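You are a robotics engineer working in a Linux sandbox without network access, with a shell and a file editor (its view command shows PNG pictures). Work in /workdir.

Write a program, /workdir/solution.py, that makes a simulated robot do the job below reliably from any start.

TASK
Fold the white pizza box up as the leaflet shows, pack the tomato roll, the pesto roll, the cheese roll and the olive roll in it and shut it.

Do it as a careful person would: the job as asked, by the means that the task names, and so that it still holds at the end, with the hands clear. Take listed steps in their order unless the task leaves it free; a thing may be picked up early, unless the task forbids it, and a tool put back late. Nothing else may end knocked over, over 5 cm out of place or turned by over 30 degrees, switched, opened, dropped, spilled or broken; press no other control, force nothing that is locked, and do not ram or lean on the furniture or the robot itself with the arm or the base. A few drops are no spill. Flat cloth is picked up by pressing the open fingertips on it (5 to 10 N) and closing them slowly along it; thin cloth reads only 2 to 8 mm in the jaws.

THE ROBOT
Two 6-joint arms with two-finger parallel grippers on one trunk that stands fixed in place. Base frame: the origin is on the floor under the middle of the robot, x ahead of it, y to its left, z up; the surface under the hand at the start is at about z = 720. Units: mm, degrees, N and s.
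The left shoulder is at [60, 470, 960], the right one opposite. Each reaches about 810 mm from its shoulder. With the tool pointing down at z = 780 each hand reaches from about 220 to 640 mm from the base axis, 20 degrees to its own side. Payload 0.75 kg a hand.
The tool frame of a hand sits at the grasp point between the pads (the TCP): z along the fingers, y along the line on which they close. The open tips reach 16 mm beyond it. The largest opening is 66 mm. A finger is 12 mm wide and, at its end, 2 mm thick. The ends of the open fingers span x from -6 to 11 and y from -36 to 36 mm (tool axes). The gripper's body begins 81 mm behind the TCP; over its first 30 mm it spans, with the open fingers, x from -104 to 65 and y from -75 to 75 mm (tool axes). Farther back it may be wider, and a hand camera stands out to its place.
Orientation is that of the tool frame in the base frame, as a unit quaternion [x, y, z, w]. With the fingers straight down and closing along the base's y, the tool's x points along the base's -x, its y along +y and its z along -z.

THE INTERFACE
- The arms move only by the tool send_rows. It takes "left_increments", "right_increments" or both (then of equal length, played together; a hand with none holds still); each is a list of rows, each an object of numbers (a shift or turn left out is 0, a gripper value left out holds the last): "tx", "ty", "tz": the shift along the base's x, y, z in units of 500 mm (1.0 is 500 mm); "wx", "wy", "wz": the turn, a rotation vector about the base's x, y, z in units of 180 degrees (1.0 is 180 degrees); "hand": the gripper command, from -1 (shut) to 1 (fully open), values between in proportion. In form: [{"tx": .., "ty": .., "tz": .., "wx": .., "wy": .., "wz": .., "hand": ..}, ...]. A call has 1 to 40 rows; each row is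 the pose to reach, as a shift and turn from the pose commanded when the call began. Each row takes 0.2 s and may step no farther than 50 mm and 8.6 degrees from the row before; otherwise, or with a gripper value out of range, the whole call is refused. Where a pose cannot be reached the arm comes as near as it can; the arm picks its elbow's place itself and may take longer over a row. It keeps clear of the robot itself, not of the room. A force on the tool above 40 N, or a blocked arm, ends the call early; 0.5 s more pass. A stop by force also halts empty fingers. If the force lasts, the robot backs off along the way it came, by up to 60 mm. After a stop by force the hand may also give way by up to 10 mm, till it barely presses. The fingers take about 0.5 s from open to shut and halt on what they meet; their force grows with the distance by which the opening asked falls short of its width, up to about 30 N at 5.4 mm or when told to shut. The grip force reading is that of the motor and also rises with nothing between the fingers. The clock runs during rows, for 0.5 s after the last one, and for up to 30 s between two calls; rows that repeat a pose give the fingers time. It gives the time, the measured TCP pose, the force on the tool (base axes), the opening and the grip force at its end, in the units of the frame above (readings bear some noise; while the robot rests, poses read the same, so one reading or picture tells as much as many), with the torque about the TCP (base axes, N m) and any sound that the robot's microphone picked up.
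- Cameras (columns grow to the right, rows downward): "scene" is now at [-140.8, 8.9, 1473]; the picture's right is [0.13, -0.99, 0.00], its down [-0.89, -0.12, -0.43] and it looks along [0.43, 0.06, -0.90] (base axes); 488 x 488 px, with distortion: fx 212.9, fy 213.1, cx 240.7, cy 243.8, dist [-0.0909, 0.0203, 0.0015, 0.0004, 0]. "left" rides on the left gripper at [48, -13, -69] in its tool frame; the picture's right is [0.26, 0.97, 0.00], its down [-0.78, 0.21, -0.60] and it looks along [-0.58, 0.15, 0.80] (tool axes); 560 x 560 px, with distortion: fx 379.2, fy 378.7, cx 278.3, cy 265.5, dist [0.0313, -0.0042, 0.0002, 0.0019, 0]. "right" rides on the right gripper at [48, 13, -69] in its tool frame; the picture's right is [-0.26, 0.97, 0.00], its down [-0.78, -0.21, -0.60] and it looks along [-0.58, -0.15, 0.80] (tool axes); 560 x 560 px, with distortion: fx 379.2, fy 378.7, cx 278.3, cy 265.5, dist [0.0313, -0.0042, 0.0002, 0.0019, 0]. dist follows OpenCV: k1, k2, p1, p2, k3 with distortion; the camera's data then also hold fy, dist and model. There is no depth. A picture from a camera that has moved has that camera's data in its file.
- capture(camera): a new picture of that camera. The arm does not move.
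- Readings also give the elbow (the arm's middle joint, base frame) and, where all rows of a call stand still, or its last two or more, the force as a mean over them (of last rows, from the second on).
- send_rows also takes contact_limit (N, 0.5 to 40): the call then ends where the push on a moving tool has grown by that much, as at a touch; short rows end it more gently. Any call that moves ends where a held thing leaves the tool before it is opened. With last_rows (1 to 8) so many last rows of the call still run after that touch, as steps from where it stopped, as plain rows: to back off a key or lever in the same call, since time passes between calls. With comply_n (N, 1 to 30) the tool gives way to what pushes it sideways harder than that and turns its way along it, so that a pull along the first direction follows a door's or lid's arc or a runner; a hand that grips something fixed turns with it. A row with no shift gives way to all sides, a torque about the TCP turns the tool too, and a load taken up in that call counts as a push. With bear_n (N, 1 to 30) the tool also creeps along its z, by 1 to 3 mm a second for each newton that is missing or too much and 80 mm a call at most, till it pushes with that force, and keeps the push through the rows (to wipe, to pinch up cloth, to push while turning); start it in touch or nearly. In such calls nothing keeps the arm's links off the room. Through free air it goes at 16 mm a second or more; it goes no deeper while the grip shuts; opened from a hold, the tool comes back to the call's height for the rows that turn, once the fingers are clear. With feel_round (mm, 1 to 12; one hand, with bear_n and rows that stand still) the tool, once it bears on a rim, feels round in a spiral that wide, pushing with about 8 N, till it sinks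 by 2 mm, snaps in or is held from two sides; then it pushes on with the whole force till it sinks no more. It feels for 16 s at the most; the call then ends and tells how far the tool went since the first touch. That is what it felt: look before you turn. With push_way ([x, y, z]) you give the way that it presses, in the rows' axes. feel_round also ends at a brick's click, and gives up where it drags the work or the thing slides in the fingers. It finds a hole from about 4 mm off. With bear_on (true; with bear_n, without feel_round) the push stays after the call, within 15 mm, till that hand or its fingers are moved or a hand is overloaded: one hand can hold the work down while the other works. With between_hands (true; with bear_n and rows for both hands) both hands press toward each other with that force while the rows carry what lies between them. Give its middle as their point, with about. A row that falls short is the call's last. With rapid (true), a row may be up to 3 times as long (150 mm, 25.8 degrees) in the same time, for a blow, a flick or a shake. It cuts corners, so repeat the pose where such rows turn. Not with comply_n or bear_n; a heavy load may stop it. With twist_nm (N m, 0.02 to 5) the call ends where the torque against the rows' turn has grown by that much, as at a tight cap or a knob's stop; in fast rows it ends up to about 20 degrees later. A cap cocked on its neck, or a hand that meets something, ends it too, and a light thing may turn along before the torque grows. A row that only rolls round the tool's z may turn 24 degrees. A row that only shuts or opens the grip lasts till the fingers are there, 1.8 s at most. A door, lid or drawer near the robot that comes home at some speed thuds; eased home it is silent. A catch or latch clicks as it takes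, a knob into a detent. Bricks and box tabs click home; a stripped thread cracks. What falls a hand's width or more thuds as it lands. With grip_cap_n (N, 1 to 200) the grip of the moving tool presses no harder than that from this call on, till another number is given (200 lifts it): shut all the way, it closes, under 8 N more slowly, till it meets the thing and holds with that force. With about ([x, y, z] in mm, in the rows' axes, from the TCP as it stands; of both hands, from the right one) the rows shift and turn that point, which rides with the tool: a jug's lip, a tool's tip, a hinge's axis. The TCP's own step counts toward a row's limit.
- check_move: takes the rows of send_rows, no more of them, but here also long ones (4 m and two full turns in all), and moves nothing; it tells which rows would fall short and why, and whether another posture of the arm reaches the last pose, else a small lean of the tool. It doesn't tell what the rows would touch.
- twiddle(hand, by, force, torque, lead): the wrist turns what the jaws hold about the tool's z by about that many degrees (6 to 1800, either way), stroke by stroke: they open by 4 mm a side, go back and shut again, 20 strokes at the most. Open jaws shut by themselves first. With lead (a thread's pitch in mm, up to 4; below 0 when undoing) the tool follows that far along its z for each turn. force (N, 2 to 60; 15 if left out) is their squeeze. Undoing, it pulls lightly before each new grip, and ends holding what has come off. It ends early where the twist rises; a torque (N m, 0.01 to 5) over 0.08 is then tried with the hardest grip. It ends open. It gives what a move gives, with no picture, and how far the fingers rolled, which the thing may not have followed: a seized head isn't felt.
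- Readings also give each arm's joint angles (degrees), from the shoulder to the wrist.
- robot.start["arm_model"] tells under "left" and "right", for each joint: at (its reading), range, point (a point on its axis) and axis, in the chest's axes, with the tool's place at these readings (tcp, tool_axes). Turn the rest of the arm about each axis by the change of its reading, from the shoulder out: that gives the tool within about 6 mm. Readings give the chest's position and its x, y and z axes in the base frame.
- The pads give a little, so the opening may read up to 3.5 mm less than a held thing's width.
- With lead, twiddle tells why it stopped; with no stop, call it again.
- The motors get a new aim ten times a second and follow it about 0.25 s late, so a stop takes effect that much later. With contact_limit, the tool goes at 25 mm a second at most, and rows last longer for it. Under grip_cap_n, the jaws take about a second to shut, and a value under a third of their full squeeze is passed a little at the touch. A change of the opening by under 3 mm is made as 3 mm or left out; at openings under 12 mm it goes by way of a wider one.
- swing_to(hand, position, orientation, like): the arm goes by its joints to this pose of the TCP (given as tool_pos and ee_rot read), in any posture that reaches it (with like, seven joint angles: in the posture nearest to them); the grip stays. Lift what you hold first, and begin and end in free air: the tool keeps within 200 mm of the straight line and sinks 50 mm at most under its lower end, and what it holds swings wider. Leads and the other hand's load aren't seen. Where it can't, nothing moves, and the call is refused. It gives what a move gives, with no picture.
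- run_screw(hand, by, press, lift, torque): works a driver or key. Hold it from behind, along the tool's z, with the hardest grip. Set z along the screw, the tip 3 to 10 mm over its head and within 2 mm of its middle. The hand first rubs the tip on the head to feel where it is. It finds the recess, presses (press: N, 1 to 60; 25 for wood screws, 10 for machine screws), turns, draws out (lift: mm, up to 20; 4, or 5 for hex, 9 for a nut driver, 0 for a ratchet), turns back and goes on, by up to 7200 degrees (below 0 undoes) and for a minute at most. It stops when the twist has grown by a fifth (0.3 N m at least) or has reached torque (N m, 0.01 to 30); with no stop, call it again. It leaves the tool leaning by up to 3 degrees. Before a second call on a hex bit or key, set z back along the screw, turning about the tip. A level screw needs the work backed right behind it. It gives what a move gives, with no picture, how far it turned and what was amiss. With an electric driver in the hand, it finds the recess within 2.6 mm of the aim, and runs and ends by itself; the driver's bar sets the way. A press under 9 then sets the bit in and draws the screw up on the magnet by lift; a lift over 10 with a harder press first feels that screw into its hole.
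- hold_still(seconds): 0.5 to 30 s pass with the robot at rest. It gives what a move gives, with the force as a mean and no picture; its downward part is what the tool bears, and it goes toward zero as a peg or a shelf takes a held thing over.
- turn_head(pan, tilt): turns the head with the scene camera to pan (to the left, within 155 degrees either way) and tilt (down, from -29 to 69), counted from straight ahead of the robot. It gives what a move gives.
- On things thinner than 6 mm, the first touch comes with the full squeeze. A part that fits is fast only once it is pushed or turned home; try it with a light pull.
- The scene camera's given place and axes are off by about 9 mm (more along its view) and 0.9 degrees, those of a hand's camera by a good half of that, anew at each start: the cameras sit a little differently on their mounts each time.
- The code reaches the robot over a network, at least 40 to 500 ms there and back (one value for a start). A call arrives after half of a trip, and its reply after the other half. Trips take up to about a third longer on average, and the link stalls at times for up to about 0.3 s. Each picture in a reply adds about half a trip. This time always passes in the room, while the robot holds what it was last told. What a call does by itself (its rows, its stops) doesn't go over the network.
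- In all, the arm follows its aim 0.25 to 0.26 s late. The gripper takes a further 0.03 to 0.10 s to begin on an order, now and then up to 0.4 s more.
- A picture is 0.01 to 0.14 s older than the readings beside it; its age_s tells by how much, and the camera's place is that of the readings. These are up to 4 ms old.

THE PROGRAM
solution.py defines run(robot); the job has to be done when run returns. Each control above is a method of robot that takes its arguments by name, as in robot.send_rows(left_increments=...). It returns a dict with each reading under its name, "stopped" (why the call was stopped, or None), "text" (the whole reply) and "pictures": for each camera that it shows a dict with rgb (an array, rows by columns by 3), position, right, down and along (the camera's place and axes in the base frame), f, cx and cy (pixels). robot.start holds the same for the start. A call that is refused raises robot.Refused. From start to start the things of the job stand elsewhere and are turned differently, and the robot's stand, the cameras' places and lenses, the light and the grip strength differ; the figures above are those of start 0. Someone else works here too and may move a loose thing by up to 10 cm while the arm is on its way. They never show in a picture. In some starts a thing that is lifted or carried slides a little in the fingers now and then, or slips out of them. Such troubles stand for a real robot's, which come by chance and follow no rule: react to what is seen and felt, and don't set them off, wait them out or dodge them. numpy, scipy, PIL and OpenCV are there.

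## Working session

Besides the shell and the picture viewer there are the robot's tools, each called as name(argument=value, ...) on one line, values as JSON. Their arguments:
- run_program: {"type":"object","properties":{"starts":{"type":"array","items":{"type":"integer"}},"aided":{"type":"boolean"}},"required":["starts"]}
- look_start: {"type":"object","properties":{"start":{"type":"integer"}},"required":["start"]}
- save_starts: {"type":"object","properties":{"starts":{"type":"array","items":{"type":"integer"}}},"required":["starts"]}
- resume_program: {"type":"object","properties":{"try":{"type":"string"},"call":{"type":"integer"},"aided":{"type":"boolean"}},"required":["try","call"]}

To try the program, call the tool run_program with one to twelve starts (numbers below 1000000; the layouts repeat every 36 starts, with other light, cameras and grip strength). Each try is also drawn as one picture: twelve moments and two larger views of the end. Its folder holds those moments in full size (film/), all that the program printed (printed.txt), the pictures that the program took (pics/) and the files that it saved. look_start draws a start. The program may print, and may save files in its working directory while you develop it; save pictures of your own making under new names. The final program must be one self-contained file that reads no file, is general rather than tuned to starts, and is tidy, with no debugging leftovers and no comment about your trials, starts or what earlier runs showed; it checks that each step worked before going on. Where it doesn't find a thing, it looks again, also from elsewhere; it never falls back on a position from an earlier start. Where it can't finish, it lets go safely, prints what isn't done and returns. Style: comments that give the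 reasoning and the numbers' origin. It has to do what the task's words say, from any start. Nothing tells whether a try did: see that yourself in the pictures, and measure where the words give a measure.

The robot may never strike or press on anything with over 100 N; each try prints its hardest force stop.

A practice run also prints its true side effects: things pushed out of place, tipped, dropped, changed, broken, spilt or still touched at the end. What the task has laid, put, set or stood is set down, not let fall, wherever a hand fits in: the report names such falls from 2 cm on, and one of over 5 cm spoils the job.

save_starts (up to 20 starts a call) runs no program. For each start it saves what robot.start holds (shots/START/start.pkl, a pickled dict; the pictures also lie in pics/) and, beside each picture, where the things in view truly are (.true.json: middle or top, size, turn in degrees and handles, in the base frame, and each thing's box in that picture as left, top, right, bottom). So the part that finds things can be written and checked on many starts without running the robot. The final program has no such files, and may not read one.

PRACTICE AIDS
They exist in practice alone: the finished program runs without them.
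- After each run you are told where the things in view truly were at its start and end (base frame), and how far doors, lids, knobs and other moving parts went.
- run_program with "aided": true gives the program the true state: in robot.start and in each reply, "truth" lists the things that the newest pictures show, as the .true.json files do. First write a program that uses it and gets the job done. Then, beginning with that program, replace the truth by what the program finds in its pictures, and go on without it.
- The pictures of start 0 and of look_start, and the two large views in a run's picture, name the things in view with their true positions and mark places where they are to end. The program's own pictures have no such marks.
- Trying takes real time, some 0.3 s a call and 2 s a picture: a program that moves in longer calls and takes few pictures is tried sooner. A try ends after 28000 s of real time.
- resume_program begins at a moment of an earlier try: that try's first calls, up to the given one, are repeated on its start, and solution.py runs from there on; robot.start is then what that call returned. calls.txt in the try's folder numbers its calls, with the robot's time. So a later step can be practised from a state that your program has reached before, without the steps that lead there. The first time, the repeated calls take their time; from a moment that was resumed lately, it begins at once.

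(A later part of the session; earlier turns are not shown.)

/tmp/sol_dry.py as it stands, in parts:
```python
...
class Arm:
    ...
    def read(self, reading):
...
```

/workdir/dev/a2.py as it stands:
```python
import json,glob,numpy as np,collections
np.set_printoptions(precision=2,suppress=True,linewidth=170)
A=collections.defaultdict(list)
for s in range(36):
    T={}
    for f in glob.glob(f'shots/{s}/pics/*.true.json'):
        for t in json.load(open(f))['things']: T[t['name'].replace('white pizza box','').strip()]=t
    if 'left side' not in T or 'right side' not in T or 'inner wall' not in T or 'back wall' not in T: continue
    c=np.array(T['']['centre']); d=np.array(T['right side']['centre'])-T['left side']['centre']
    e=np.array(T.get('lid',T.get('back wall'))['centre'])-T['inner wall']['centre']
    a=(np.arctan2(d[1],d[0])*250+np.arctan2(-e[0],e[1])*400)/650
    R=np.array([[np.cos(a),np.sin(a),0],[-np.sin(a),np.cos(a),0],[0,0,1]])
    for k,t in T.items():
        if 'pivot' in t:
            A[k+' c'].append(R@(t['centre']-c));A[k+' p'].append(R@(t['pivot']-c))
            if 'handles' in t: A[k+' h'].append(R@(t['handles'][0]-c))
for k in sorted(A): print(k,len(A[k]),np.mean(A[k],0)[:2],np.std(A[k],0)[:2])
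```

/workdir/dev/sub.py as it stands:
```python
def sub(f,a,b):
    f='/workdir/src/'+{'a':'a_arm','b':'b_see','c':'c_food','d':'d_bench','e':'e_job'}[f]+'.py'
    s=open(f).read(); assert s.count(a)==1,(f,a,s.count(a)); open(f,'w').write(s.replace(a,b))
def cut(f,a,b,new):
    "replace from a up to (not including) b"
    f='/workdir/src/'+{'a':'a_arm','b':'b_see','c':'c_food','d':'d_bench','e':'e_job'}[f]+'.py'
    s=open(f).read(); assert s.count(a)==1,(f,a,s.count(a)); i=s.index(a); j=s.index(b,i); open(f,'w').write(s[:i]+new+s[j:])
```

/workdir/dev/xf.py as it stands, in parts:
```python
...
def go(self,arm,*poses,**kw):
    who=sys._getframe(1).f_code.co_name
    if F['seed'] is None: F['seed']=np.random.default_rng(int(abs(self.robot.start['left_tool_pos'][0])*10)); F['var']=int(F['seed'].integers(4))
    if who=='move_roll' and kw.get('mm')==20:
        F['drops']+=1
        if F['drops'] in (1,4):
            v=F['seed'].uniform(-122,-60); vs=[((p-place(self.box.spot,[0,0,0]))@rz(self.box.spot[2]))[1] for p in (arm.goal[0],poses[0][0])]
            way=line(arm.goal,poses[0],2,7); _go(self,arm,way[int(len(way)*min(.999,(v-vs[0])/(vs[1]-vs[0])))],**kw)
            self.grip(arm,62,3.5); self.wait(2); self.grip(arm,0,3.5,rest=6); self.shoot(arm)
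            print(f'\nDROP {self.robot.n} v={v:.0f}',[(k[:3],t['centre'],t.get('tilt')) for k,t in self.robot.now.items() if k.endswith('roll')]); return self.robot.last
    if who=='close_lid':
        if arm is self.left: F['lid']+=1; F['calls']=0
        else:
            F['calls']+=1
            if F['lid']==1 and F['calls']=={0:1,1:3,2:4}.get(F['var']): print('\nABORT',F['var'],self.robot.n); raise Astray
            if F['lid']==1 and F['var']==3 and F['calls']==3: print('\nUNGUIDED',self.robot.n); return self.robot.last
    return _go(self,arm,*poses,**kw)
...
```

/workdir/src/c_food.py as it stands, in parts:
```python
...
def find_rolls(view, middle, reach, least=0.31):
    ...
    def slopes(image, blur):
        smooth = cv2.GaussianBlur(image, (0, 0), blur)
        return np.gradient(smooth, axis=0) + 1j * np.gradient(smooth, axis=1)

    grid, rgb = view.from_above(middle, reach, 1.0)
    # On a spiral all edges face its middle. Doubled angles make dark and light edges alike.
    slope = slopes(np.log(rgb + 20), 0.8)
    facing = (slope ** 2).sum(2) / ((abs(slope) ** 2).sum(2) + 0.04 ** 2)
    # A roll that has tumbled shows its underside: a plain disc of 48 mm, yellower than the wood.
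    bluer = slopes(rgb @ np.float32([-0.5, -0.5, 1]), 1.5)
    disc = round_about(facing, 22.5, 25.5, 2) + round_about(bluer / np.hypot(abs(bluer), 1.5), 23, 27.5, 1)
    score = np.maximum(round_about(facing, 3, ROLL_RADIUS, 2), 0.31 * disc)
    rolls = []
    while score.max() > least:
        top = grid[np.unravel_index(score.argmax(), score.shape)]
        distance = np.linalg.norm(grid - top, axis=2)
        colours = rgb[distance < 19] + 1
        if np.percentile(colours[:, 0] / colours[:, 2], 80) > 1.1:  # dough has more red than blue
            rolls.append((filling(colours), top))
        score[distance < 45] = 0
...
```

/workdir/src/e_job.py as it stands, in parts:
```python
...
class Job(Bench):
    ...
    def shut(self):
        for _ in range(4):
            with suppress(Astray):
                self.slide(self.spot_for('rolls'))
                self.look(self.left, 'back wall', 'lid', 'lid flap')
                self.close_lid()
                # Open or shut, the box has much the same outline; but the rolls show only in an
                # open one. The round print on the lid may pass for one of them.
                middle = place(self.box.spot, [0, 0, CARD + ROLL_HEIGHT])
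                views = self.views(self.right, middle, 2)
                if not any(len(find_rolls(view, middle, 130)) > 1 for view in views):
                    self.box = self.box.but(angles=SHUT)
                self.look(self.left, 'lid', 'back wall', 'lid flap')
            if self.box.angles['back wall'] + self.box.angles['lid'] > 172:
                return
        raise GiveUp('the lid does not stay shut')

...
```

View /workdir/v/a.png

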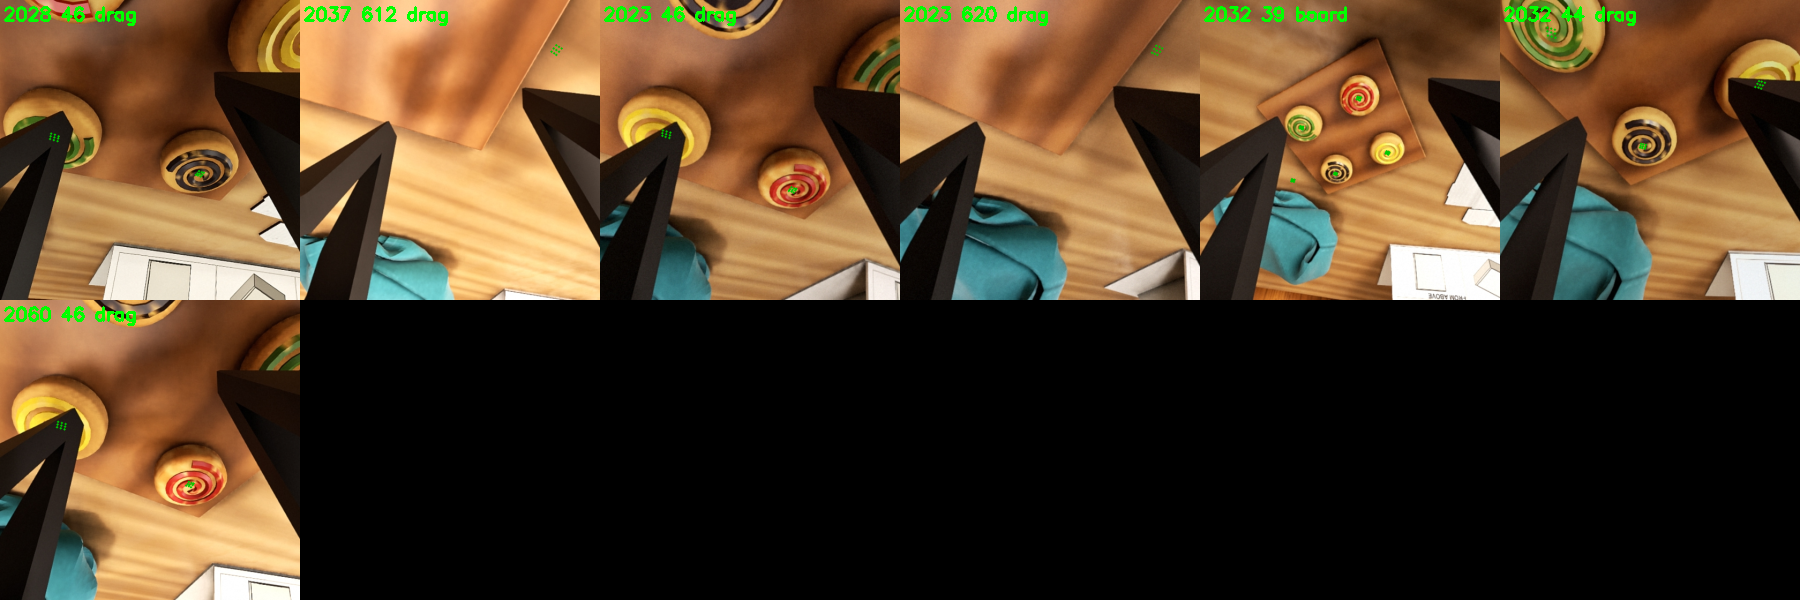

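```bash
cd /workdir && cat > /tmp/e.py <<'E'
exec(open('/workdir/dev/sub.py').read())
sub('c','''    # A roll that has tumbled shows its underside: a plain disc of 48 mm, yellower than the wood.
''','''    # A roll that has tumbled shows its underside: a plain disc of 48 mm, yellower than the wood.
    # Well over half of its rim has to show, since chance edges can make up half a rim.
''')
sub('c','0.31 * disc)','0.31 * disc * (disc > 1.15))')
sub('e','middle, 130)) > 1 for','middle, 130)) > 2 for')
E
python3 /tmp/e.py; python3 /tmp/a2.py 2>&1 | tail -3 | cut -c1-900; sed -i "s/F\['var'\]=int(F\['seed'\].integers(4))/F['var']=int(F['seed'].integers(3))/; s/if F\['drops'\] in (1,4):/if F['drops']==(1,3,4)[F['var']]:/" dev/xf.py; X=xf dev/mk -
```

```text
('board', 'shift', 0) 156; ('board', 'shift', 1) 4; ('board', 'shift', 12) 1; ('board', 'shift', 2) 10; ('board', 'shift', 3) 6; ('board', 'shift', 4) 4; ('board', 'shift', 5) 1; ('board', 'shift', 6) 2; ('board', 0, 0) 48; ('board', 1, 1) 29; ('board', 2, 2) 26; ('board', 3, 3) 30; ('board', 4, 4) 99; ('box', 'shift', 0) 86; ('box', 'shift', 1) 2; ('box', 'shift', 2) 6; ('box', 'shift', 5) 1; ('box', 0, 0) 25; ('box', 1, 1) 25; ('box', 2, 2) 23; ('box', 3, 3) 24; ('box', 4, 4) 23; ('drag', 'shift', 0) 43; ('drag', 'shift', 6) 1; ('drag', 'shift', 7) 1; ('drag', 0, 0) 46; ('drag', 1, 1) 5; ('drag', 1, 2) 2; ('drag', 2, 2) 30; ('drag', 2, 3) 1; ('drag', 3, 3) 9; ('drag', 4, 4) 1; ('near', 'shift', 0) 193; ('near', 1, 1) 179; ('near', 2, 2) 13; ('near', 3, 3) 1; ('shut', 'shift', 0) 46; ('shut', 1, 1) 46; 
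```

run_program(starts=[252,253,254,255,256,257,258,259,260,261,262,263], aided=true)

```text
start 252: the program ran to its end; ended at 1598 s after 661 calls; force stops 1, the hardest at 40 N; side effects: none; picture: runs/122_start252/film.png
truly, at the start (base frame, mm): white pizza box middle [465.0, 350.0, 721.0], turned 6.0 degrees; tomato roll middle [543.0, -3.0, 742.0], turned -38.0 degrees; white pizza box inside top [465.0, 351.0, 723.0], turned 6.0 degrees; pesto roll middle [472.0, 52.0, 742.0], turned 42.0 degrees; cheese roll middle [484.0, -79.0, 742.0], turned 122.0 degrees; olive roll middle [413.0, -23.0, 742.0], turned -158.0 degrees; white pizza box left front ear middle [353.0, 218.0, 721.0], turned to -0.0 degrees (shut 90.0, open 0.0); white pizza box left side middle [341.0, 337.0, 721.0], turned to 0.0 degrees (shut 90.0, open 0.0); white pizza box front wall middle [477.0, 230.0, 721.0], turned to -0.0 degrees (shut 90.0, open 0.0); white pizza box wall top middle [480.0, 202.0, 721.0], turned to -0.0 degrees (shut 90.0, open 0.0); white pizza box inner wall middle [483.0, 173.0, 721.0], turned to -0.0 degrees (shut 90.0, open 0.0); white pizza box left back ear middle [330.0, 456.0, 721.0], turned to 0.0 degrees (shut 90.0, open 0.0); white pizza box back wall middle [453.0, 469.0, 721.0], turned to -0.0 degrees (shut 90.0, open 0.0); white pizza box right front ear middle [601.0, 243.0, 721.0], turned to -0.0 degrees (shut 90.0, open 0.0); white pizza box right side middle [589.0, 362.0, 721.0], turned to 0.0 degrees (shut 90.0, open 0.0); white pizza box right back ear middle [577.0, 481.0, 721.0], turned to 0.0 degrees (shut 90.0, open 0.0)
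truly, at the end (base frame, mm): white pizza box middle [421.0, 257.0, 721.0], turned 0.0 degrees; white pizza box back wall middle [421.0, 353.0, 747.0], turned to 87.6 degrees (shut 90.0, open 0.0); white pizza box lid middle [421.0, 264.0, 769.0], turned to 94.5 degrees (shut 90.0, open 0.0); white pizza box left lid wing middle [326.0, 261.0, 749.0], turned to 88.0 degrees (shut 90.0, open 0.0); white pizza box left side middle [322.0, 257.0, 747.0], turned to 89.6 degrees (shut 90.0, open 0.0); white pizza box right lid wing middle [516.0, 262.0, 749.0], turned to 88.0 degrees (shut 90.0, open 0.0); white pizza box right side middle [520.0, 258.0, 747.0], turned to 89.6 degrees (shut 90.0, open 0.0); white pizza box wall top middle [422.0, 166.0, 773.0], turned to 88.7 degrees (shut 90.0, open 0.0); white pizza box left front ear middle [352.0, 166.0, 747.0], turned to 89.6 degrees (shut 90.0, open 0.0); white pizza box lid flap middle [421.0, 175.0, 745.0], turned to 85.3 degrees (shut 90.0, open 0.0); white pizza box front wall middle [422.0, 163.0, 747.0], turned to 89.4 degrees (shut 90.0, open 0.0)
truly, parts that move: white pizza box left front ear turns from 90 (shut) to 0 (open) degrees: -0 at the start, -10.3 to 153.9 on the way, 89.6 at the end; white pizza box left side turns from 90 (shut) to 0 (open) degrees: 0 at the start, 0 to 141 on the way, 89.6 at the end; white pizza box front wall turns from 90 (shut) to 0 (open) degrees: -0 at the start, -2 to 90.5 on the way, 89.4 at the end; white pizza box wall top turns from 90 (shut) to 0 (open) degrees: -0 at the start, -0.1 to 97.8 on the way, 88.7 at the end; white pizza box inner wall turns from 90 (shut) to 0 (open) degrees: -0 at the start, -0.1 to 110.1 on the way, 90.5 at the end; white pizza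 box left back ear turns from 90 (shut) to 0 (open) degrees: 0 at the start, -10.6 to 157.7 on the way, 89.5 at the end; white pizza box back wall turns from 90 (shut) to 0 (open) degrees: -0 at the start, -0.5 to 90.5 on the way, 87.6 at the end; white pizza box right front ear turns from 90 (shut) to 0 (open) degrees: -0 at the start, -27.8 to 150.3 on the way, 89.6 at the end
END [421.0, 257.0] y0 WT89 BW88 L94 FS90 FWG88 FBE90 NS90 NWG88 NFE90 NBE90

start 253: the program ran to its end; ended at 1591 s after 746 calls; force stops 3, the hardest at 48 N; side effects: none; picture: runs/122_start253/film.png
truly, at the start (base frame, mm): white pizza box middle [388.0, 190.0, 721.0], turned 5.0 degrees; tomato roll middle [343.0, -262.0, 742.0], turned -176.0 degrees; white pizza box inside top [388.0, 192.0, 723.0], turned 5.0 degrees; pesto roll middle [433.0, -256.0, 742.0], turned -96.0 degrees; cheese roll middle [337.0, -166.0, 742.0], turned -16.0 degrees; olive roll middle [426.0, -160.0, 742.0], turned 64.0 degrees; white pizza box front wall middle [399.0, 71.0, 721.0], turned to -0.0 degrees (shut 90.0, open 0.0); white pizza box left front ear middle [275.0, 59.0, 721.0], turned to -0.0 degrees (shut 90.0, open 0.0); white pizza box wall top middle [402.0, 42.0, 721.0], turned to -0.0 degrees (shut 90.0, open 0.0); white pizza box inner wall middle [404.0, 14.0, 721.0], turned to -0.0 degrees (shut 90.0, open 0.0); white pizza box left side middle [264.0, 179.0, 721.0], turned to 0.0 degrees (shut 90.0, open 0.0); serving board middle [385.0, -211.0, 726.0], turned -176.0 degrees; white pizza box right front ear middle [523.0, 82.0, 721.0], turned to -0.0 degrees (shut 90.0, open 0.0); white pizza box right side middle [513.0, 201.0, 721.0], turned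 to 0.0 degrees (shut 90.0, open 0.0); white pizza box back wall middle [378.0, 309.0, 721.0], turned to -0.0 degrees (shut 90.0, open 0.0); white pizza box left back ear middle [254.0, 298.0, 721.0], turned to 0.0 degrees (shut 90.0, open 0.0)
truly, at the end (base frame, mm): white pizza box middle [421.0, 31.0, 721.0], turned 0.0 degrees; serving board middle [388.0, -213.0, 726.0], turned -177.0 degrees; teal gym shorts middle [659.0, -324.0, 754.0], its own corners (two of the hem, then the upper outer ends) [[613.0, -314.0, 721.0], [622.0, -443.0, 721.0], [726.0, -443.0, 725.0], [752.0, -294.0, 722.0]], the middle of its top edge [679.0, -400.0, 721.0], 18% lying open; white pizza box back wall middle [421.0, 126.0, 747.0], turned to 87.6 degrees (shut 90.0, open 0.0)
truly, parts that move: white pizza box front wall turns from 90 (shut) to 0 (open) degrees: -0 at the start, -1.8 to 90.6 on the way, 89.4 at the end; white pizza box left front ear turns from 90 (shut) to 0 (open) degrees: -0 at the start, -27.4 to 153.7 on the way, 89.6 at the end; white pizza box wall top turns from 90 (shut) to 0 (open) degrees: -0 at the start, -0.1 to 97.7 on the way, 87.5 at the end; white pizza box inner wall turns from 90 (shut) to 0 (open) degrees: -0 at the start, -0 to 109.4 on the way, 91.7 at the end; white pizza box left side turns from 90 (shut) to 0 (open) degrees: 0 at the start, 0 to 147.3 on the way, 89.6 at the end; white pizza box right front ear turns from 90 (shut) to 0 (open) degrees: -0 at the start, -25 to 150.8 on the way, 89.6 at the end; white pizza box right side turns from 90 (shut) to 0 (open) degrees: 0 at the start, 0 to 146.5 on the way, 89.7 at the end; white pizza box back wall turns from 90 (shut) to 0 (open) degrees: -0 at the start, -0.9 to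 90.7 on the way, 87.6 at the end
END [421.0, 31.0] y0 BW88 NBE90

start 254: the program ran to its end; ended at 1842 s after 884 calls; force stops 1, the hardest at 51 N; side effects: roll board was pushed out of place; picture: runs/122_start254/film.png
truly, at the start (base frame, mm): white pizza box middle [366.0, 168.0, 721.0], turned -3.0 degrees; tomato roll middle [321.0, -292.0, 742.0], turned -149.0 degrees; white pizza box inside top [366.0, 170.0, 723.0], turned -3.0 degrees; pesto roll middle [398.0, -246.0, 742.0], turned -69.0 degrees; cheese roll middle [272.0, -209.0, 742.0], turned 11.0 degrees; olive roll middle [349.0, -163.0, 742.0], turned 91.0 degrees; white pizza box right side middle [491.0, 161.0, 721.0], turned to 0.0 degrees (shut 90.0, open 0.0); white pizza box front wall middle [360.0, 48.0, 721.0], turned to -0.0 degrees (shut 90.0, open 0.0); serving board middle [335.0, -227.0, 726.0], turned -149.0 degrees; white pizza box wall top middle [358.0, 19.0, 721.0], turned to -0.0 degrees (shut 90.0, open 0.0); white pizza box right front ear middle [484.0, 41.0, 721.0], turned to -0.0 degrees (shut 90.0, open 0.0); white pizza box back wall middle [373.0, 287.0, 721.0], turned to -0.0 degrees (shut 90.0, open 0.0); white pizza box inner wall middle [356.0, -9.0, 721.0], turned to -0.0 degrees (shut 90.0, open 0.0); white pizza box left side middle [242.0, 175.0, 721.0], turned to 0.0 degrees (shut 90.0, open 0.0); white pizza box right back ear middle [497.0, 280.0, 721.0], turned to 0.0 degrees (shut 90.0, open 0.0); white pizza box left front ear middle [235.0, 55.0, 721.0], turned to -0.0 degrees (shut 90.0, open 0.0)
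truly, at the end (base frame, mm): white pizza box middle [402.0, -113.0, 721.0], turned -19.0 degrees; tomato roll middle [455.0, -89.0, 733.0], turned -77.0 degrees; white pizza box inside top [403.0, -111.0, 723.0], turned -19.0 degrees; pesto roll middle [379.0, -70.0, 733.0], turned -6.0 degrees; cheese roll middle [429.0, -154.0, 733.0], turned 72.0 degrees; olive roll middle [350.0, -134.0, 733.0], turned -133.0 degrees; serving board middle [361.0, -344.0, 726.0], turned -147.0 degrees; white pizza box wall top middle [372.0, -199.0, 773.0], turned to 88.7 degrees (shut 90.0, open 0.0); white pizza box front wall middle [371.0, -202.0, 747.0], turned to 89.4 degrees (shut 90.0, open 0.0); white pizza box inner wall middle [374.0, -195.0, 748.0], turned to 90.5 degrees (shut 90.0, open 0.0); white pizza box lid flap middle [510.0, 195.0, 782.0], turned to 54.5 degrees (shut 90.0, open 0.0); white pizza box left lid wing middle [390.0, 136.0, 762.0], turned to 90.0 degrees (shut 90.0, open 0.0); teal gym shorts middle [659.0, -324.0, 754.0], its own corners (two of the hem, then the upper outer ends) [[613.0, -314.0, 721.0], [622.0, -443.0, 721.0], [726.0, -443.0, 725.0], [752.0, -294.0, 722.0]], the middle of its top edge [679.0, -400.0, 721.0], 18% lying open
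truly, parts that move: white pizza box right side turns from 90 (shut) to 0 (open) degrees: 0 at the start, 0 to 148 on the way, 89.5 at the end; white pizza box front wall turns from 90 (shut) to 0 (open) degrees: -0 at the start, -2.3 to 90.7 on the way, 89.4 at the end; white pizza box wall top turns from 90 (shut) to 0 (open) degrees: -0 at the start, -0.1 to 96.6 on the way, 88.7 at the end; white pizza box right front ear turns from 90 (shut) to 0 (open) degrees: -0 at the start, -27.8 to 150.6 on the way, 89.6 at the end; white pizza box back wall turns from 90 (shut) to 0 (open) degrees: -0 at the start, -0.5 to 90.5 on the way, 0 at the end; white pizza box inner wall turns from 90 (shut) to 0 (open) degrees: -0 at the start, -0 to 109.6 on the way, 90.5 at the end; white pizza box left side turns from 90 (shut) to 0 (open) degrees: 0 at the start, 0 to 145.4 on the way, 91.5 at the end; white pizza box right back ear turns from 90 (shut) to 0 (open) degrees: 0 at the start, -28.1 to 156.9 on the way, 88.4 at the end

FAILED 884 GiveUp('the lid is not to be seen') ['shut:1901', 'g:1964', 'look:1103'] [402.0, -113.0] y-19 WT89 IW90 LF54 NWG90

start 255: the program ran to its end; ended at 1385 s after 649 calls; force stops 1, the hardest at 48 N; side effects: none; picture: runs/122_start255/film.png
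truly, at the start (base frame, mm): white pizza box middle [356.0, 199.0, 721.0], turned -27.0 degrees; tomato roll middle [274.0, -241.0, 742.0], turned 101.0 degrees; white pizza box inside top [357.0, 200.0, 723.0], turned -27.0 degrees; pesto roll middle [291.0, -329.0, 742.0], turned -179.0 degrees; cheese roll middle [368.0, -223.0, 742.0], turned -99.0 degrees; olive roll middle [386.0, -311.0, 742.0], turned -19.0 degrees; white pizza box right front ear middle [412.0, 35.0, 721.0], turned to -0.0 degrees (shut 90.0, open 0.0); white pizza box front wall middle [301.0, 92.0, 721.0], turned to -0.0 degrees (shut 90.0, open 0.0); white pizza box wall top middle [288.0, 67.0, 721.0], turned to -0.0 degrees (shut 90.0, open 0.0); serving board middle [330.0, -276.0, 726.0], turned 101.0 degrees; white pizza box inner wall middle [275.0, 42.0, 721.0], turned to -0.0 degrees (shut 90.0, open 0.0); white pizza box right side middle [467.0, 142.0, 721.0], turned to 0.0 degrees (shut 90.0, open 0.0); white pizza box left side middle [245.0, 256.0, 721.0], turned to 0.0 degrees (shut 90.0, open 0.0); white pizza box right back ear middle [521.0, 248.0, 721.0], turned to 0.0 degrees (shut 90.0, open 0.0); white pizza box back wall middle [411.0, 305.0, 721.0], turned to -0.0 degrees (shut 90.0, open 0.0); teal gym shorts middle [659.0, -324.0, 754.0], its own corners (two of the hem, then the upper outer ends) [[613.0, -314.0, 721.0], [622.0, -443.0, 721.0], [726.0, -443.0, 725.0], [752.0, -294.0, 722.0]], the middle of its top edge [679.0, -400.0, 721.0], 18% lying open
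truly, at the end (base frame, mm): white pizza box middle [430.0, 10.0, 721.0], turned -1.0 degrees; serving board middle [330.0, -276.0, 726.0], turned 101.0 degrees; teal gym shorts middle [659.0, -324.0, 754.0], its own corners (two of the hem, then the upper outer ends) [[613.0, -314.0, 721.0], [622.0, -443.0, 721.0], [726.0, -443.0, 725.0], [752.0, -294.0, 722.0]], the middle of its top edge [679.0, -400.0, 721.0], 18% lying open
truly, parts that move: white pizza box right front ear turns from 90 (shut) to 0 (open) degrees: -0 at the start, -27.8 to 149.3 on the way, 89.6 at the end; white pizza box front wall turns from 90 (shut) to 0 (open) degrees: -0 at the start, -2.3 to 90.9 on the way, 89.4 at the end; white pizza box wall top turns from 90 (shut) to 0 (open) degrees: -0 at the start, -0.2 to 97.3 on the way, 89.4 at the end; white pizza box inner wall turns from 90 (shut) to 0 (open) degrees: -0 at the start, -0.1 to 109.3 on the way, 89.8 at the end; white pizza box right side turns from 90 (shut) to 0 (open) degrees: 0 at the start, 0 to 147.9 on the way, 89.5 at the end; white pizza box left side turns from 90 (shut) to 0 (open) degrees: 0 at the start, 0 to 147.8 on the way, 89.5 at the end; white pizza box right back ear turns from 90 (shut) to 0 (open) degrees: 0 at the start, -27.9 to 155 on the way, 90 at the end; white pizza box back wall turns from 90 (shut) to 0 (open) degrees: -0 at the start, -1 to 90.5 on the way, 89.5 at the end
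END [430.0, 10.0] y-1

start 256: the program ran to its end; ended at 1303 s after 638 calls; force stops 1, the hardest at 44 N; side effects: none; picture: runs/122_start256/film.png
truly, at the start (base frame, mm): white pizza box middle [400.0, 264.0, 721.0], turned -30.0 degrees; tomato roll middle [390.0, -106.0, 742.0], turned 158.0 degrees; white pizza box inside top [401.0, 266.0, 723.0], turned -30.0 degrees; pesto roll middle [474.0, -139.0, 742.0], turned -122.0 degrees; cheese roll middle [426.0, -17.0, 742.0], turned -42.0 degrees; olive roll middle [510.0, -50.0, 742.0], turned 38.0 degrees; white pizza box front wall middle [341.0, 160.0, 721.0], turned to -0.0 degrees (shut 90.0, open 0.0); white pizza box wall top middle [326.0, 135.0, 721.0], turned to -0.0 degrees (shut 90.0, open 0.0); serving board middle [450.0, -78.0, 726.0], turned 158.0 degrees; white pizza box right side middle [508.0, 203.0, 721.0], turned to 0.0 degrees (shut 90.0, open 0.0); white pizza box left side middle [292.0, 326.0, 721.0], turned to 0.0 degrees (shut 90.0, open 0.0); white pizza box inner wall middle [312.0, 111.0, 721.0], turned to -0.0 degrees (shut 90.0, open 0.0); white pizza box right front ear middle [449.0, 98.0, 721.0], turned to -0.0 degrees (shut 90.0, open 0.0); white pizza box left front ear middle [232.0, 222.0, 721.0], turned to -0.0 degrees (shut 90.0, open 0.0); white pizza box back wall middle [459.0, 368.0, 721.0], turned to -0.0 degrees (shut 90.0, open 0.0); white pizza box right back ear middle [567.0, 306.0, 721.0], turned to 0.0 degrees (shut 90.0, open 0.0)
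truly, at the end (base frame, mm): white pizza box middle [418.0, 186.0, 721.0], turned 0.0 degrees; white pizza box back wall middle [419.0, 281.0, 747.0], turned to 87.6 degrees (shut 90.0, open 0.0); white pizza box lid middle [418.0, 193.0, 769.0], turned to 94.5 degrees (shut 90.0, open 0.0); white pizza box left lid wing middle [323.0, 191.0, 749.0], turned to 88.0 degrees (shut 90.0, open 0.0); white pizza box left side middle [319.0, 187.0, 747.0], turned to 89.6 degrees (shut 90.0, open 0.0); white pizza box right lid wing middle [514.0, 190.0, 749.0], turned to 88.0 degrees (shut 90.0, open 0.0); white pizza box right side middle [517.0, 186.0, 747.0], turned to 90.0 degrees (shut 90.0, open 0.0)
truly, parts that move: white pizza box front wall turns from 90 (shut) to 0 (open) degrees: -0 at the start, -1.6 to 90.5 on the way, 89.4 at the end; white pizza box wall top turns from 90 (shut) to 0 (open) degrees: -0 at the start, -0.2 to 97.8 on the way, 88.8 at the end; white pizza box right side turns from 90 (shut) to 0 (open) degrees: 0 at the start, 0 to 153.1 on the way, 90 at the end; white pizza box left side turns from 90 (shut) to 0 (open) degrees: 0 at the start, 0 to 147.2 on the way, 89.6 at the end; white pizza box inner wall turns from 90 (shut) to 0 (open) degrees: -0 at the start, -0 to 108.9 on the way, 90.4 at the end; white pizza box right front ear turns from 90 (shut) to 0 (open) degrees: -0 at the start, -47.7 to 154.4 on the way, 89.6 at the end; white pizza box left front ear turns from 90 (shut) to 0 (open) degrees: -0 at the start, -26.9 to 155 on the way, 89.6 at the end; white pizza box back wall turns from 90 (shut) to 0 (open) degrees: -0 at the start, -1.8 to 90.5 on the way, 87.6 at the end
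END [418.0, 186.0] y0 BW88 L94 FS90 FWG88 FBE90 NS90 NWG88 NBE90

start 257: the program ran to its end; ended at 1473 s after 686 calls; force stops 1, the hardest at 40 N; side effects: none; picture: runs/122_start257/film.png
truly, at the start (base frame, mm): white pizza box middle [475.0, 231.0, 721.0], turned -15.0 degrees; tomato roll middle [432.0, -131.0, 742.0], turned 129.0 degrees; white pizza box inside top [476.0, 233.0, 723.0], turned -15.0 degrees; pesto roll middle [489.0, -200.0, 742.0], turned -151.0 degrees; cheese roll middle [506.0, -70.0, 742.0], turned -71.0 degrees; olive roll middle [563.0, -139.0, 742.0], turned 9.0 degrees; serving board middle [497.0, -135.0, 726.0], turned 129.0 degrees; white pizza box left front ear middle [324.0, 147.0, 721.0], turned to -0.0 degrees (shut 90.0, open 0.0); white pizza box wall top middle [437.0, 87.0, 721.0], turned to -0.0 degrees (shut 90.0, open 0.0); white pizza box front wall middle [444.0, 115.0, 721.0], turned to -0.0 degrees (shut 90.0, open 0.0); white pizza box inner wall middle [430.0, 60.0, 721.0], turned to -0.0 degrees (shut 90.0, open 0.0); white pizza box left side middle [355.0, 263.0, 721.0], turned to 0.0 degrees (shut 90.0, open 0.0); white pizza box right front ear middle [565.0, 83.0, 721.0], turned to -0.0 degrees (shut 90.0, open 0.0); white pizza box left back ear middle [386.0, 378.0, 721.0], turned to 0.0 degrees (shut 90.0, open 0.0); white pizza box right side middle [596.0, 199.0, 721.0], turned to 0.0 degrees (shut 90.0, open 0.0); white pizza box back wall middle [506.0, 347.0, 721.0], turned to -0.0 degrees (shut 90.0, open 0.0)
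truly, at the end (base frame, mm): white pizza box middle [417.0, 138.0, 721.0], turned 0.0 degrees; white pizza box left back ear middle [346.0, 228.0, 747.0], turned to 89.5 degrees (shut 90.0, open 0.0); white pizza box back wall middle [416.0, 233.0, 747.0], turned to 87.6 degrees (shut 90.0, open 0.0); white pizza box lid middle [417.0, 145.0, 769.0], turned to 94.5 degrees (shut 90.0, open 0.0); white pizza box left lid wing middle [322.0, 141.0, 749.0], turned to 88.0 degrees (shut 90.0, open 0.0); white pizza box left side middle [318.0, 137.0, 747.0], turned to 89.6 degrees (shut 90.0, open 0.0)
truly, parts that move: white pizza box left front ear turns from 90 (shut) to 0 (open) degrees: -0 at the start, -11.4 to 153.1 on the way, 89.6 at the end; white pizza box wall top turns from 90 (shut) to 0 (open) degrees: -0 at the start, -0.2 to 96.1 on the way, 87.5 at the end; white pizza box front wall turns from 90 (shut) to 0 (open) degrees: -0 at the start, -2.7 to 91.3 on the way, 89.4 at the end; white pizza box inner wall turns from 90 (shut) to 0 (open) degrees: -0 at the start, -0 to 109.2 on the way, 91.7 at the end; white pizza box left side turns from 90 (shut) to 0 (open) degrees: 0 at the start, 0 to 141.4 on the way, 89.6 at the end; white pizza box right front ear turns from 90 (shut) to 0 (open) degrees: -0 at the start, -31.9 to 150.4 on the way, 89.6 at the end; white pizza box left back ear turns from 90 (shut) to 0 (open) degrees: 0 at the start, -11.6 to 157.3 on the way, 89.5 at the end; white pizza box right side turns from 90 (shut) to 0 (open) degrees: 0 at the start, 0 to 149.1 on the way, 89.7 at the end
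END [417.0, 138.0] y0 BW88 L94 FBE90 NS90 NWG88 NBE90

start 258: the program ran to its end; ended at 1307 s after 638 calls; force stops 2, the hardest at 40 N; side effects: roll tomato was dropped, not set down; tomato roll was let fall 6 cm into its place; picture: runs/122_start258/film.png
truly, at the start (base frame, mm): white pizza box middle [422.0, 221.0, 721.0], turned 16.0 degrees; tomato roll middle [261.0, -94.0, 742.0], turned 93.0 degrees; white pizza box inside top [422.0, 222.0, 723.0], turned 16.0 degrees; pesto roll middle [265.0, -184.0, 742.0], turned 173.0 degrees; cheese roll middle [357.0, -90.0, 742.0], turned -107.0 degrees; olive roll middle [361.0, -180.0, 742.0], turned -27.0 degrees; white pizza box left front ear middle [337.0, 70.0, 721.0], turned to -0.0 degrees (shut 90.0, open 0.0); white pizza box left side middle [303.0, 185.0, 721.0], turned to 0.0 degrees (shut 90.0, open 0.0); white pizza box front wall middle [456.0, 106.0, 721.0], turned to -0.0 degrees (shut 90.0, open 0.0); white pizza box wall top middle [464.0, 78.0, 721.0], turned to -0.0 degrees (shut 90.0, open 0.0); serving board middle [311.0, -137.0, 726.0], turned 93.0 degrees; white pizza box inner wall middle [472.0, 51.0, 721.0], turned to -0.0 degrees (shut 90.0, open 0.0); white pizza box left back ear middle [269.0, 300.0, 721.0], turned to 0.0 degrees (shut 90.0, open 0.0); white pizza box back wall middle [388.0, 336.0, 721.0], turned to -0.0 degrees (shut 90.0, open 0.0); white pizza box right front ear middle [576.0, 141.0, 721.0], turned to -0.0 degrees (shut 90.0, open 0.0); white pizza box right side middle [542.0, 256.0, 721.0], turned to 0.0 degrees (shut 90.0, open 0.0)
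truly, at the end (base frame, mm): white pizza box left back ear middle [350.0, 193.0, 747.0], turned to 89.5 degrees (shut 90.0, open 0.0); white pizza box back wall middle [421.0, 195.0, 747.0], turned to 87.6 degrees (shut 90.0, open 0.0); serving board middle [313.0, -134.0, 726.0], turned 92.0 degrees; white pizza box lid middle [419.0, 107.0, 769.0], turned to 94.5 degrees (shut 90.0, open 0.0)
truly, parts that move: white pizza box left front ear turns from 90 (shut) to 0 (open) degrees: -0 at the start, -27.5 to 150.3 on the way, 89.6 at the end; white pizza box left side turns from 90 (shut) to 0 (open) degrees: 0 at the start, 0 to 147.4 on the way, 89.6 at the end; white pizza box front wall turns from 90 (shut) to 0 (open) degrees: -0 at the start, -1.8 to 90.7 on the way, 89.4 at the end; white pizza box wall top turns from 90 (shut) to 0 (open) degrees: -0 at the start, -0.2 to 97.3 on the way, 88.4 at the end; white pizza box inner wall turns from 90 (shut) to 0 (open) degrees: -0 at the start, -0 to 109.2 on the way, 90.8 at the end; white pizza box left back ear turns from 90 (shut) to 0 (open) degrees: 0 at the start, -27.8 to 155.5 on the way, 89.5 at the end; white pizza box back wall turns from 90 (shut) to 0 (open) degrees: -0 at the start, -0.8 to 90.5 on the way, 87.6 at the end; white pizza box right front ear turns from 90 (shut) to 0 (open) degrees: -0 at the start, -59.4 to 155.5 on the way, 89.6 at the end
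END [418.0, 100.0] y-1 BW88 L94 FBE90 NBE90

start 259: the program ran to its end; ended at 1566 s after 773 calls; force stops 1, the hardest at 46 N; side effects: roll board was pushed out of place; picture: runs/122_start259/film.png
truly, at the start (base frame, mm): white pizza box middle [449.0, 289.0, 721.0], turned -18.0 degrees; tomato roll middle [509.0, -99.0, 742.0], turned -8.0 degrees; white pizza box inside top [449.0, 290.0, 723.0], turned -18.0 degrees; pesto roll middle [420.0, -87.0, 742.0], turned 72.0 degrees; cheese roll middle [496.0, -194.0, 742.0], turned 152.0 degrees; olive roll middle [407.0, -182.0, 742.0], turned -128.0 degrees; white pizza box front wall middle [412.0, 175.0, 721.0], turned to -0.0 degrees (shut 90.0, open 0.0); white pizza box wall top middle [404.0, 147.0, 721.0], turned to -0.0 degrees (shut 90.0, open 0.0); white pizza box inner wall middle [395.0, 120.0, 721.0], turned to -0.0 degrees (shut 90.0, open 0.0); white pizza box left front ear middle [294.0, 212.0, 721.0], turned to -0.0 degrees (shut 90.0, open 0.0); serving board middle [458.0, -140.0, 726.0], turned -8.0 degrees; white pizza box left side middle [330.0, 326.0, 721.0], turned to 0.0 degrees (shut 90.0, open 0.0); white pizza box right front ear middle [531.0, 137.0, 721.0], turned to -0.0 degrees (shut 90.0, open 0.0); white pizza box right side middle [568.0, 251.0, 721.0], turned to 0.0 degrees (shut 90.0, open 0.0); white pizza box back wall middle [485.0, 403.0, 721.0], turned to -0.0 degrees (shut 90.0, open 0.0); white pizza box left back ear middle [366.0, 440.0, 721.0], turned to 0.0 degrees (shut 90.0, open 0.0)
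truly, at the end (base frame, mm): white pizza box middle [425.0, -46.0, 721.0], turned -5.0 degrees; tomato roll middle [470.0, -5.0, 733.0], turned -41.0 degrees; white pizza box inside top [425.0, -44.0, 723.0], turned -5.0 degrees; pesto roll middle [393.0, 1.0, 733.0], turned 137.0 degrees; cheese roll middle [465.0, -75.0, 733.0], turned 170.0 degrees; olive roll middle [382.0, -74.0, 733.0], turned 96.0 degrees; white pizza box wall top middle [417.0, -137.0, 773.0], turned to 86.4 degrees (shut 90.0, open 0.0); white pizza box inner wall middle [418.0, -133.0, 748.0], turned to 92.8 degrees (shut 90.0, open 0.0); white pizza box front wall middle [417.0, -140.0, 747.0], turned to 89.4 degrees (shut 90.0, open 0.0); white pizza box right side middle [524.0, -54.0, 747.0], turned to 89.4 degrees (shut 90.0, open 0.0); white pizza box left side middle [326.0, -38.0, 747.0], turned to 89.1 degrees (shut 90.0, open 0.0); white pizza box left back ear middle [362.0, 49.0, 747.0], turned to 93.1 degrees (shut 90.0, open 0.0); white pizza box back wall middle [434.0, 66.0, 740.0], turned to 45.7 degrees (shut 90.0, open 0.0); white pizza box left lid wing middle [337.0, 65.0, 849.0], turned to 83.9 degrees (shut 90.0, open 0.0); white pizza box lid middle [435.0, 77.0, 847.0], turned to 48.4 degrees (shut 90.0, open 0.0); serving board middle [404.0, -264.0, 726.0], turned -8.0 degrees
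truly, parts that move: white pizza box front wall turns from 90 (shut) to 0 (open) degrees: -0 at the start, -1.5 to 91.4 on the way, 89.4 at the end; white pizza box wall top turns from 90 (shut) to 0 (open) degrees: -0 at the start, -0.2 to 97.4 on the way, 86.4 at the end; white pizza box inner wall turns from 90 (shut) to 0 (open) degrees: -0 at the start, -0 to 109.8 on the way, 92.8 at the end; white pizza box left front ear turns from 90 (shut) to 0 (open) degrees: -0 at the start, -11.1 to 156.5 on the way, 89.6 at the end; white pizza box left side turns from 90 (shut) to 0 (open) degrees: 0 at the start, 0 to 141.3 on the way, 89.1 at the end; white pizza box right front ear turns from 90 (shut) to 0 (open) degrees: -0 at the start, -27.8 to 151.1 on the way, 89.6 at the end; white pizza box right side turns from 90 (shut) to 0 (open) degrees: 0 at the start, 0 to 148 on the way, 89.4 at the end; white pizza box back wall turns from 90 (shut) to 0 (open) degrees: -0 at the start, -0.8 to 90.5 on the way, 45.7 at the end

FAILED 773 GiveUp('the box does not slide') ['shut:1892', 'slide:1206'] [425.0, -46.0] y-5 FW89 WT86 IW93 BW46 FS89 FFE90 FBE92 NS89 NFE90 NBE93

start 260: the program ran to its end; ended at 1342 s after 688 calls; force stops 2, the hardest at 44 N; side effects: none; picture: runs/122_start260/film.png
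truly, at the start (base frame, mm): white pizza box middle [421.0, 351.0, 721.0], turned -11.0 degrees; tomato roll middle [512.0, -45.0, 742.0], turned -7.0 degrees; white pizza box inside top [422.0, 353.0, 723.0], turned -11.0 degrees; pesto roll middle [422.0, -33.0, 742.0], turned 73.0 degrees; cheese roll middle [499.0, -140.0, 742.0], turned 153.0 degrees; olive roll middle [410.0, -128.0, 742.0], turned -127.0 degrees; serving board middle [461.0, -86.0, 726.0], turned -7.0 degrees; white pizza box front wall middle [398.0, 234.0, 721.0], turned to -0.0 degrees (shut 90.0, open 0.0); white pizza box wall top middle [393.0, 205.0, 721.0], turned to -0.0 degrees (shut 90.0, open 0.0); white pizza box left front ear middle [276.0, 258.0, 721.0], turned to -0.0 degrees (shut 90.0, open 0.0); white pizza box inner wall middle [387.0, 178.0, 721.0], turned to -0.0 degrees (shut 90.0, open 0.0); white pizza box left side middle [299.0, 375.0, 721.0], turned to 0.0 degrees (shut 90.0, open 0.0); white pizza box right front ear middle [520.0, 209.0, 721.0], turned to -0.0 degrees (shut 90.0, open 0.0); white pizza box right side middle [544.0, 327.0, 721.0], turned to 0.0 degrees (shut 90.0, open 0.0); white pizza box back wall middle [445.0, 469.0, 721.0], turned to -0.0 degrees (shut 90.0, open 0.0); white pizza box left back ear middle [322.0, 492.0, 721.0], turned to 0.0 degrees (shut 90.0, open 0.0)
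truly, at the end (base frame, mm): white pizza box middle [423.0, 162.0, 721.0], turned -2.0 degrees; white pizza box back wall middle [427.0, 257.0, 747.0], turned to 87.6 degrees (shut 90.0, open 0.0); white pizza box lid middle [423.0, 169.0, 769.0], turned to 94.5 degrees (shut 90.0, open 0.0); white pizza box left lid wing middle [328.0, 170.0, 749.0], turned to 88.0 degrees (shut 90.0, open 0.0); white pizza box left side middle [324.0, 166.0, 747.0], turned to 89.6 degrees (shut 90.0, open 0.0); white pizza box right lid wing middle [518.0, 162.0, 749.0], turned to 88.0 degrees (shut 90.0, open 0.0)
truly, parts that move: white pizza box front wall turns from 90 (shut) to 0 (open) degrees: -0 at the start, -1.8 to 90.5 on the way, 89.4 at the end; white pizza box wall top turns from 90 (shut) to 0 (open) degrees: -0 at the start, -0.2 to 97.7 on the way, 89.4 at the end; white pizza box left front ear turns from 90 (shut) to 0 (open) degrees: -0 at the start, -24.1 to 154.3 on the way, 89.6 at the end; white pizza box inner wall turns from 90 (shut) to 0 (open) degrees: -0 at the start, -0 to 109.1 on the way, 89.8 at the end; white pizza box left side turns from 90 (shut) to 0 (open) degrees: 0 at the start, 0 to 146.3 on the way, 89.6 at the end; white pizza box right front ear turns from 90 (shut) to 0 (open) degrees: -0 at the start, -30.6 to 147.9 on the way, 89.6 at the end; white pizza box right side turns from 90 (shut) to 0 (open) degrees: 0 at the start, 0 to 148.8 on the way, 89.9 at the end; white pizza box back wall turns from 90 (shut) to 0 (open) degrees: -0 at the start, -0.7 to 90.5 on the way, 87.6 at the end
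END [423.0, 162.0] y-2 BW88 L94 FWG88 FBE90 NS90 NWG88 NBE90

start 261: the program ran to its end; ended at 1462 s after 734 calls; force stops 1, the hardest at 48 N; side effects: roll board was pushed out of place; picture: runs/122_start261/film.png
truly, at the start (base frame, mm): white pizza box middle [447.0, 220.0, 721.0], turned -1.0 degrees; tomato roll middle [313.0, -130.0, 742.0], turned 95.0 degrees; white pizza box inside top [447.0, 221.0, 723.0], turned -1.0 degrees; pesto roll middle [321.0, -219.0, 742.0], turned 175.0 degrees; cheese roll middle [409.0, -121.0, 742.0], turned -105.0 degrees; olive roll middle [417.0, -211.0, 742.0], turned -25.0 degrees; white pizza box left front ear middle [321.0, 101.0, 721.0], turned to -0.0 degrees (shut 90.0, open 0.0); serving board middle [365.0, -170.0, 726.0], turned 95.0 degrees; white pizza box front wall middle [445.0, 100.0, 721.0], turned to -0.0 degrees (shut 90.0, open 0.0); white pizza box wall top middle [445.0, 71.0, 721.0], turned to -0.0 degrees (shut 90.0, open 0.0); white pizza box left side middle [323.0, 221.0, 721.0], turned to 0.0 degrees (shut 90.0, open 0.0); white pizza box inner wall middle [445.0, 43.0, 721.0], turned to -0.0 degrees (shut 90.0, open 0.0); white pizza box right front ear middle [570.0, 98.0, 721.0], turned to -0.0 degrees (shut 90.0, open 0.0); white pizza box left back ear middle [324.0, 341.0, 721.0], turned to 0.0 degrees (shut 90.0, open 0.0); white pizza box back wall middle [449.0, 339.0, 721.0], turned to -0.0 degrees (shut 90.0, open 0.0); white pizza box right side middle [572.0, 218.0, 721.0], turned to 0.0 degrees (shut 90.0, open 0.0)
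truly, at the end (base frame, mm): white pizza box middle [424.0, 15.0, 721.0], turned 0.0 degrees; tomato roll middle [463.0, 55.0, 733.0], turned 44.0 degrees; white pizza box inside top [424.0, 17.0, 723.0], turned 0.0 degrees; pesto roll middle [384.0, 60.0, 733.0], turned 126.0 degrees; cheese roll middle [463.0, -13.0, 733.0], turned -92.0 degrees; olive roll middle [378.0, -18.0, 733.0], turned 5.0 degrees; serving board middle [382.0, -254.0, 726.0], turned 95.0 degrees; white pizza box lid flap middle [424.0, 100.0, 940.0], turned to 75.7 degrees (shut 90.0, open 0.0); white pizza box lid middle [424.0, 132.0, 849.0], turned to 46.2 degrees (shut 90.0, open 0.0); white pizza box left lid wing middle [329.0, 112.0, 850.0], turned to 87.5 degrees (shut 90.0, open 0.0); white pizza box right lid wing middle [519.0, 111.0, 850.0], turned to 88.1 degrees (shut 90.0, open 0.0)
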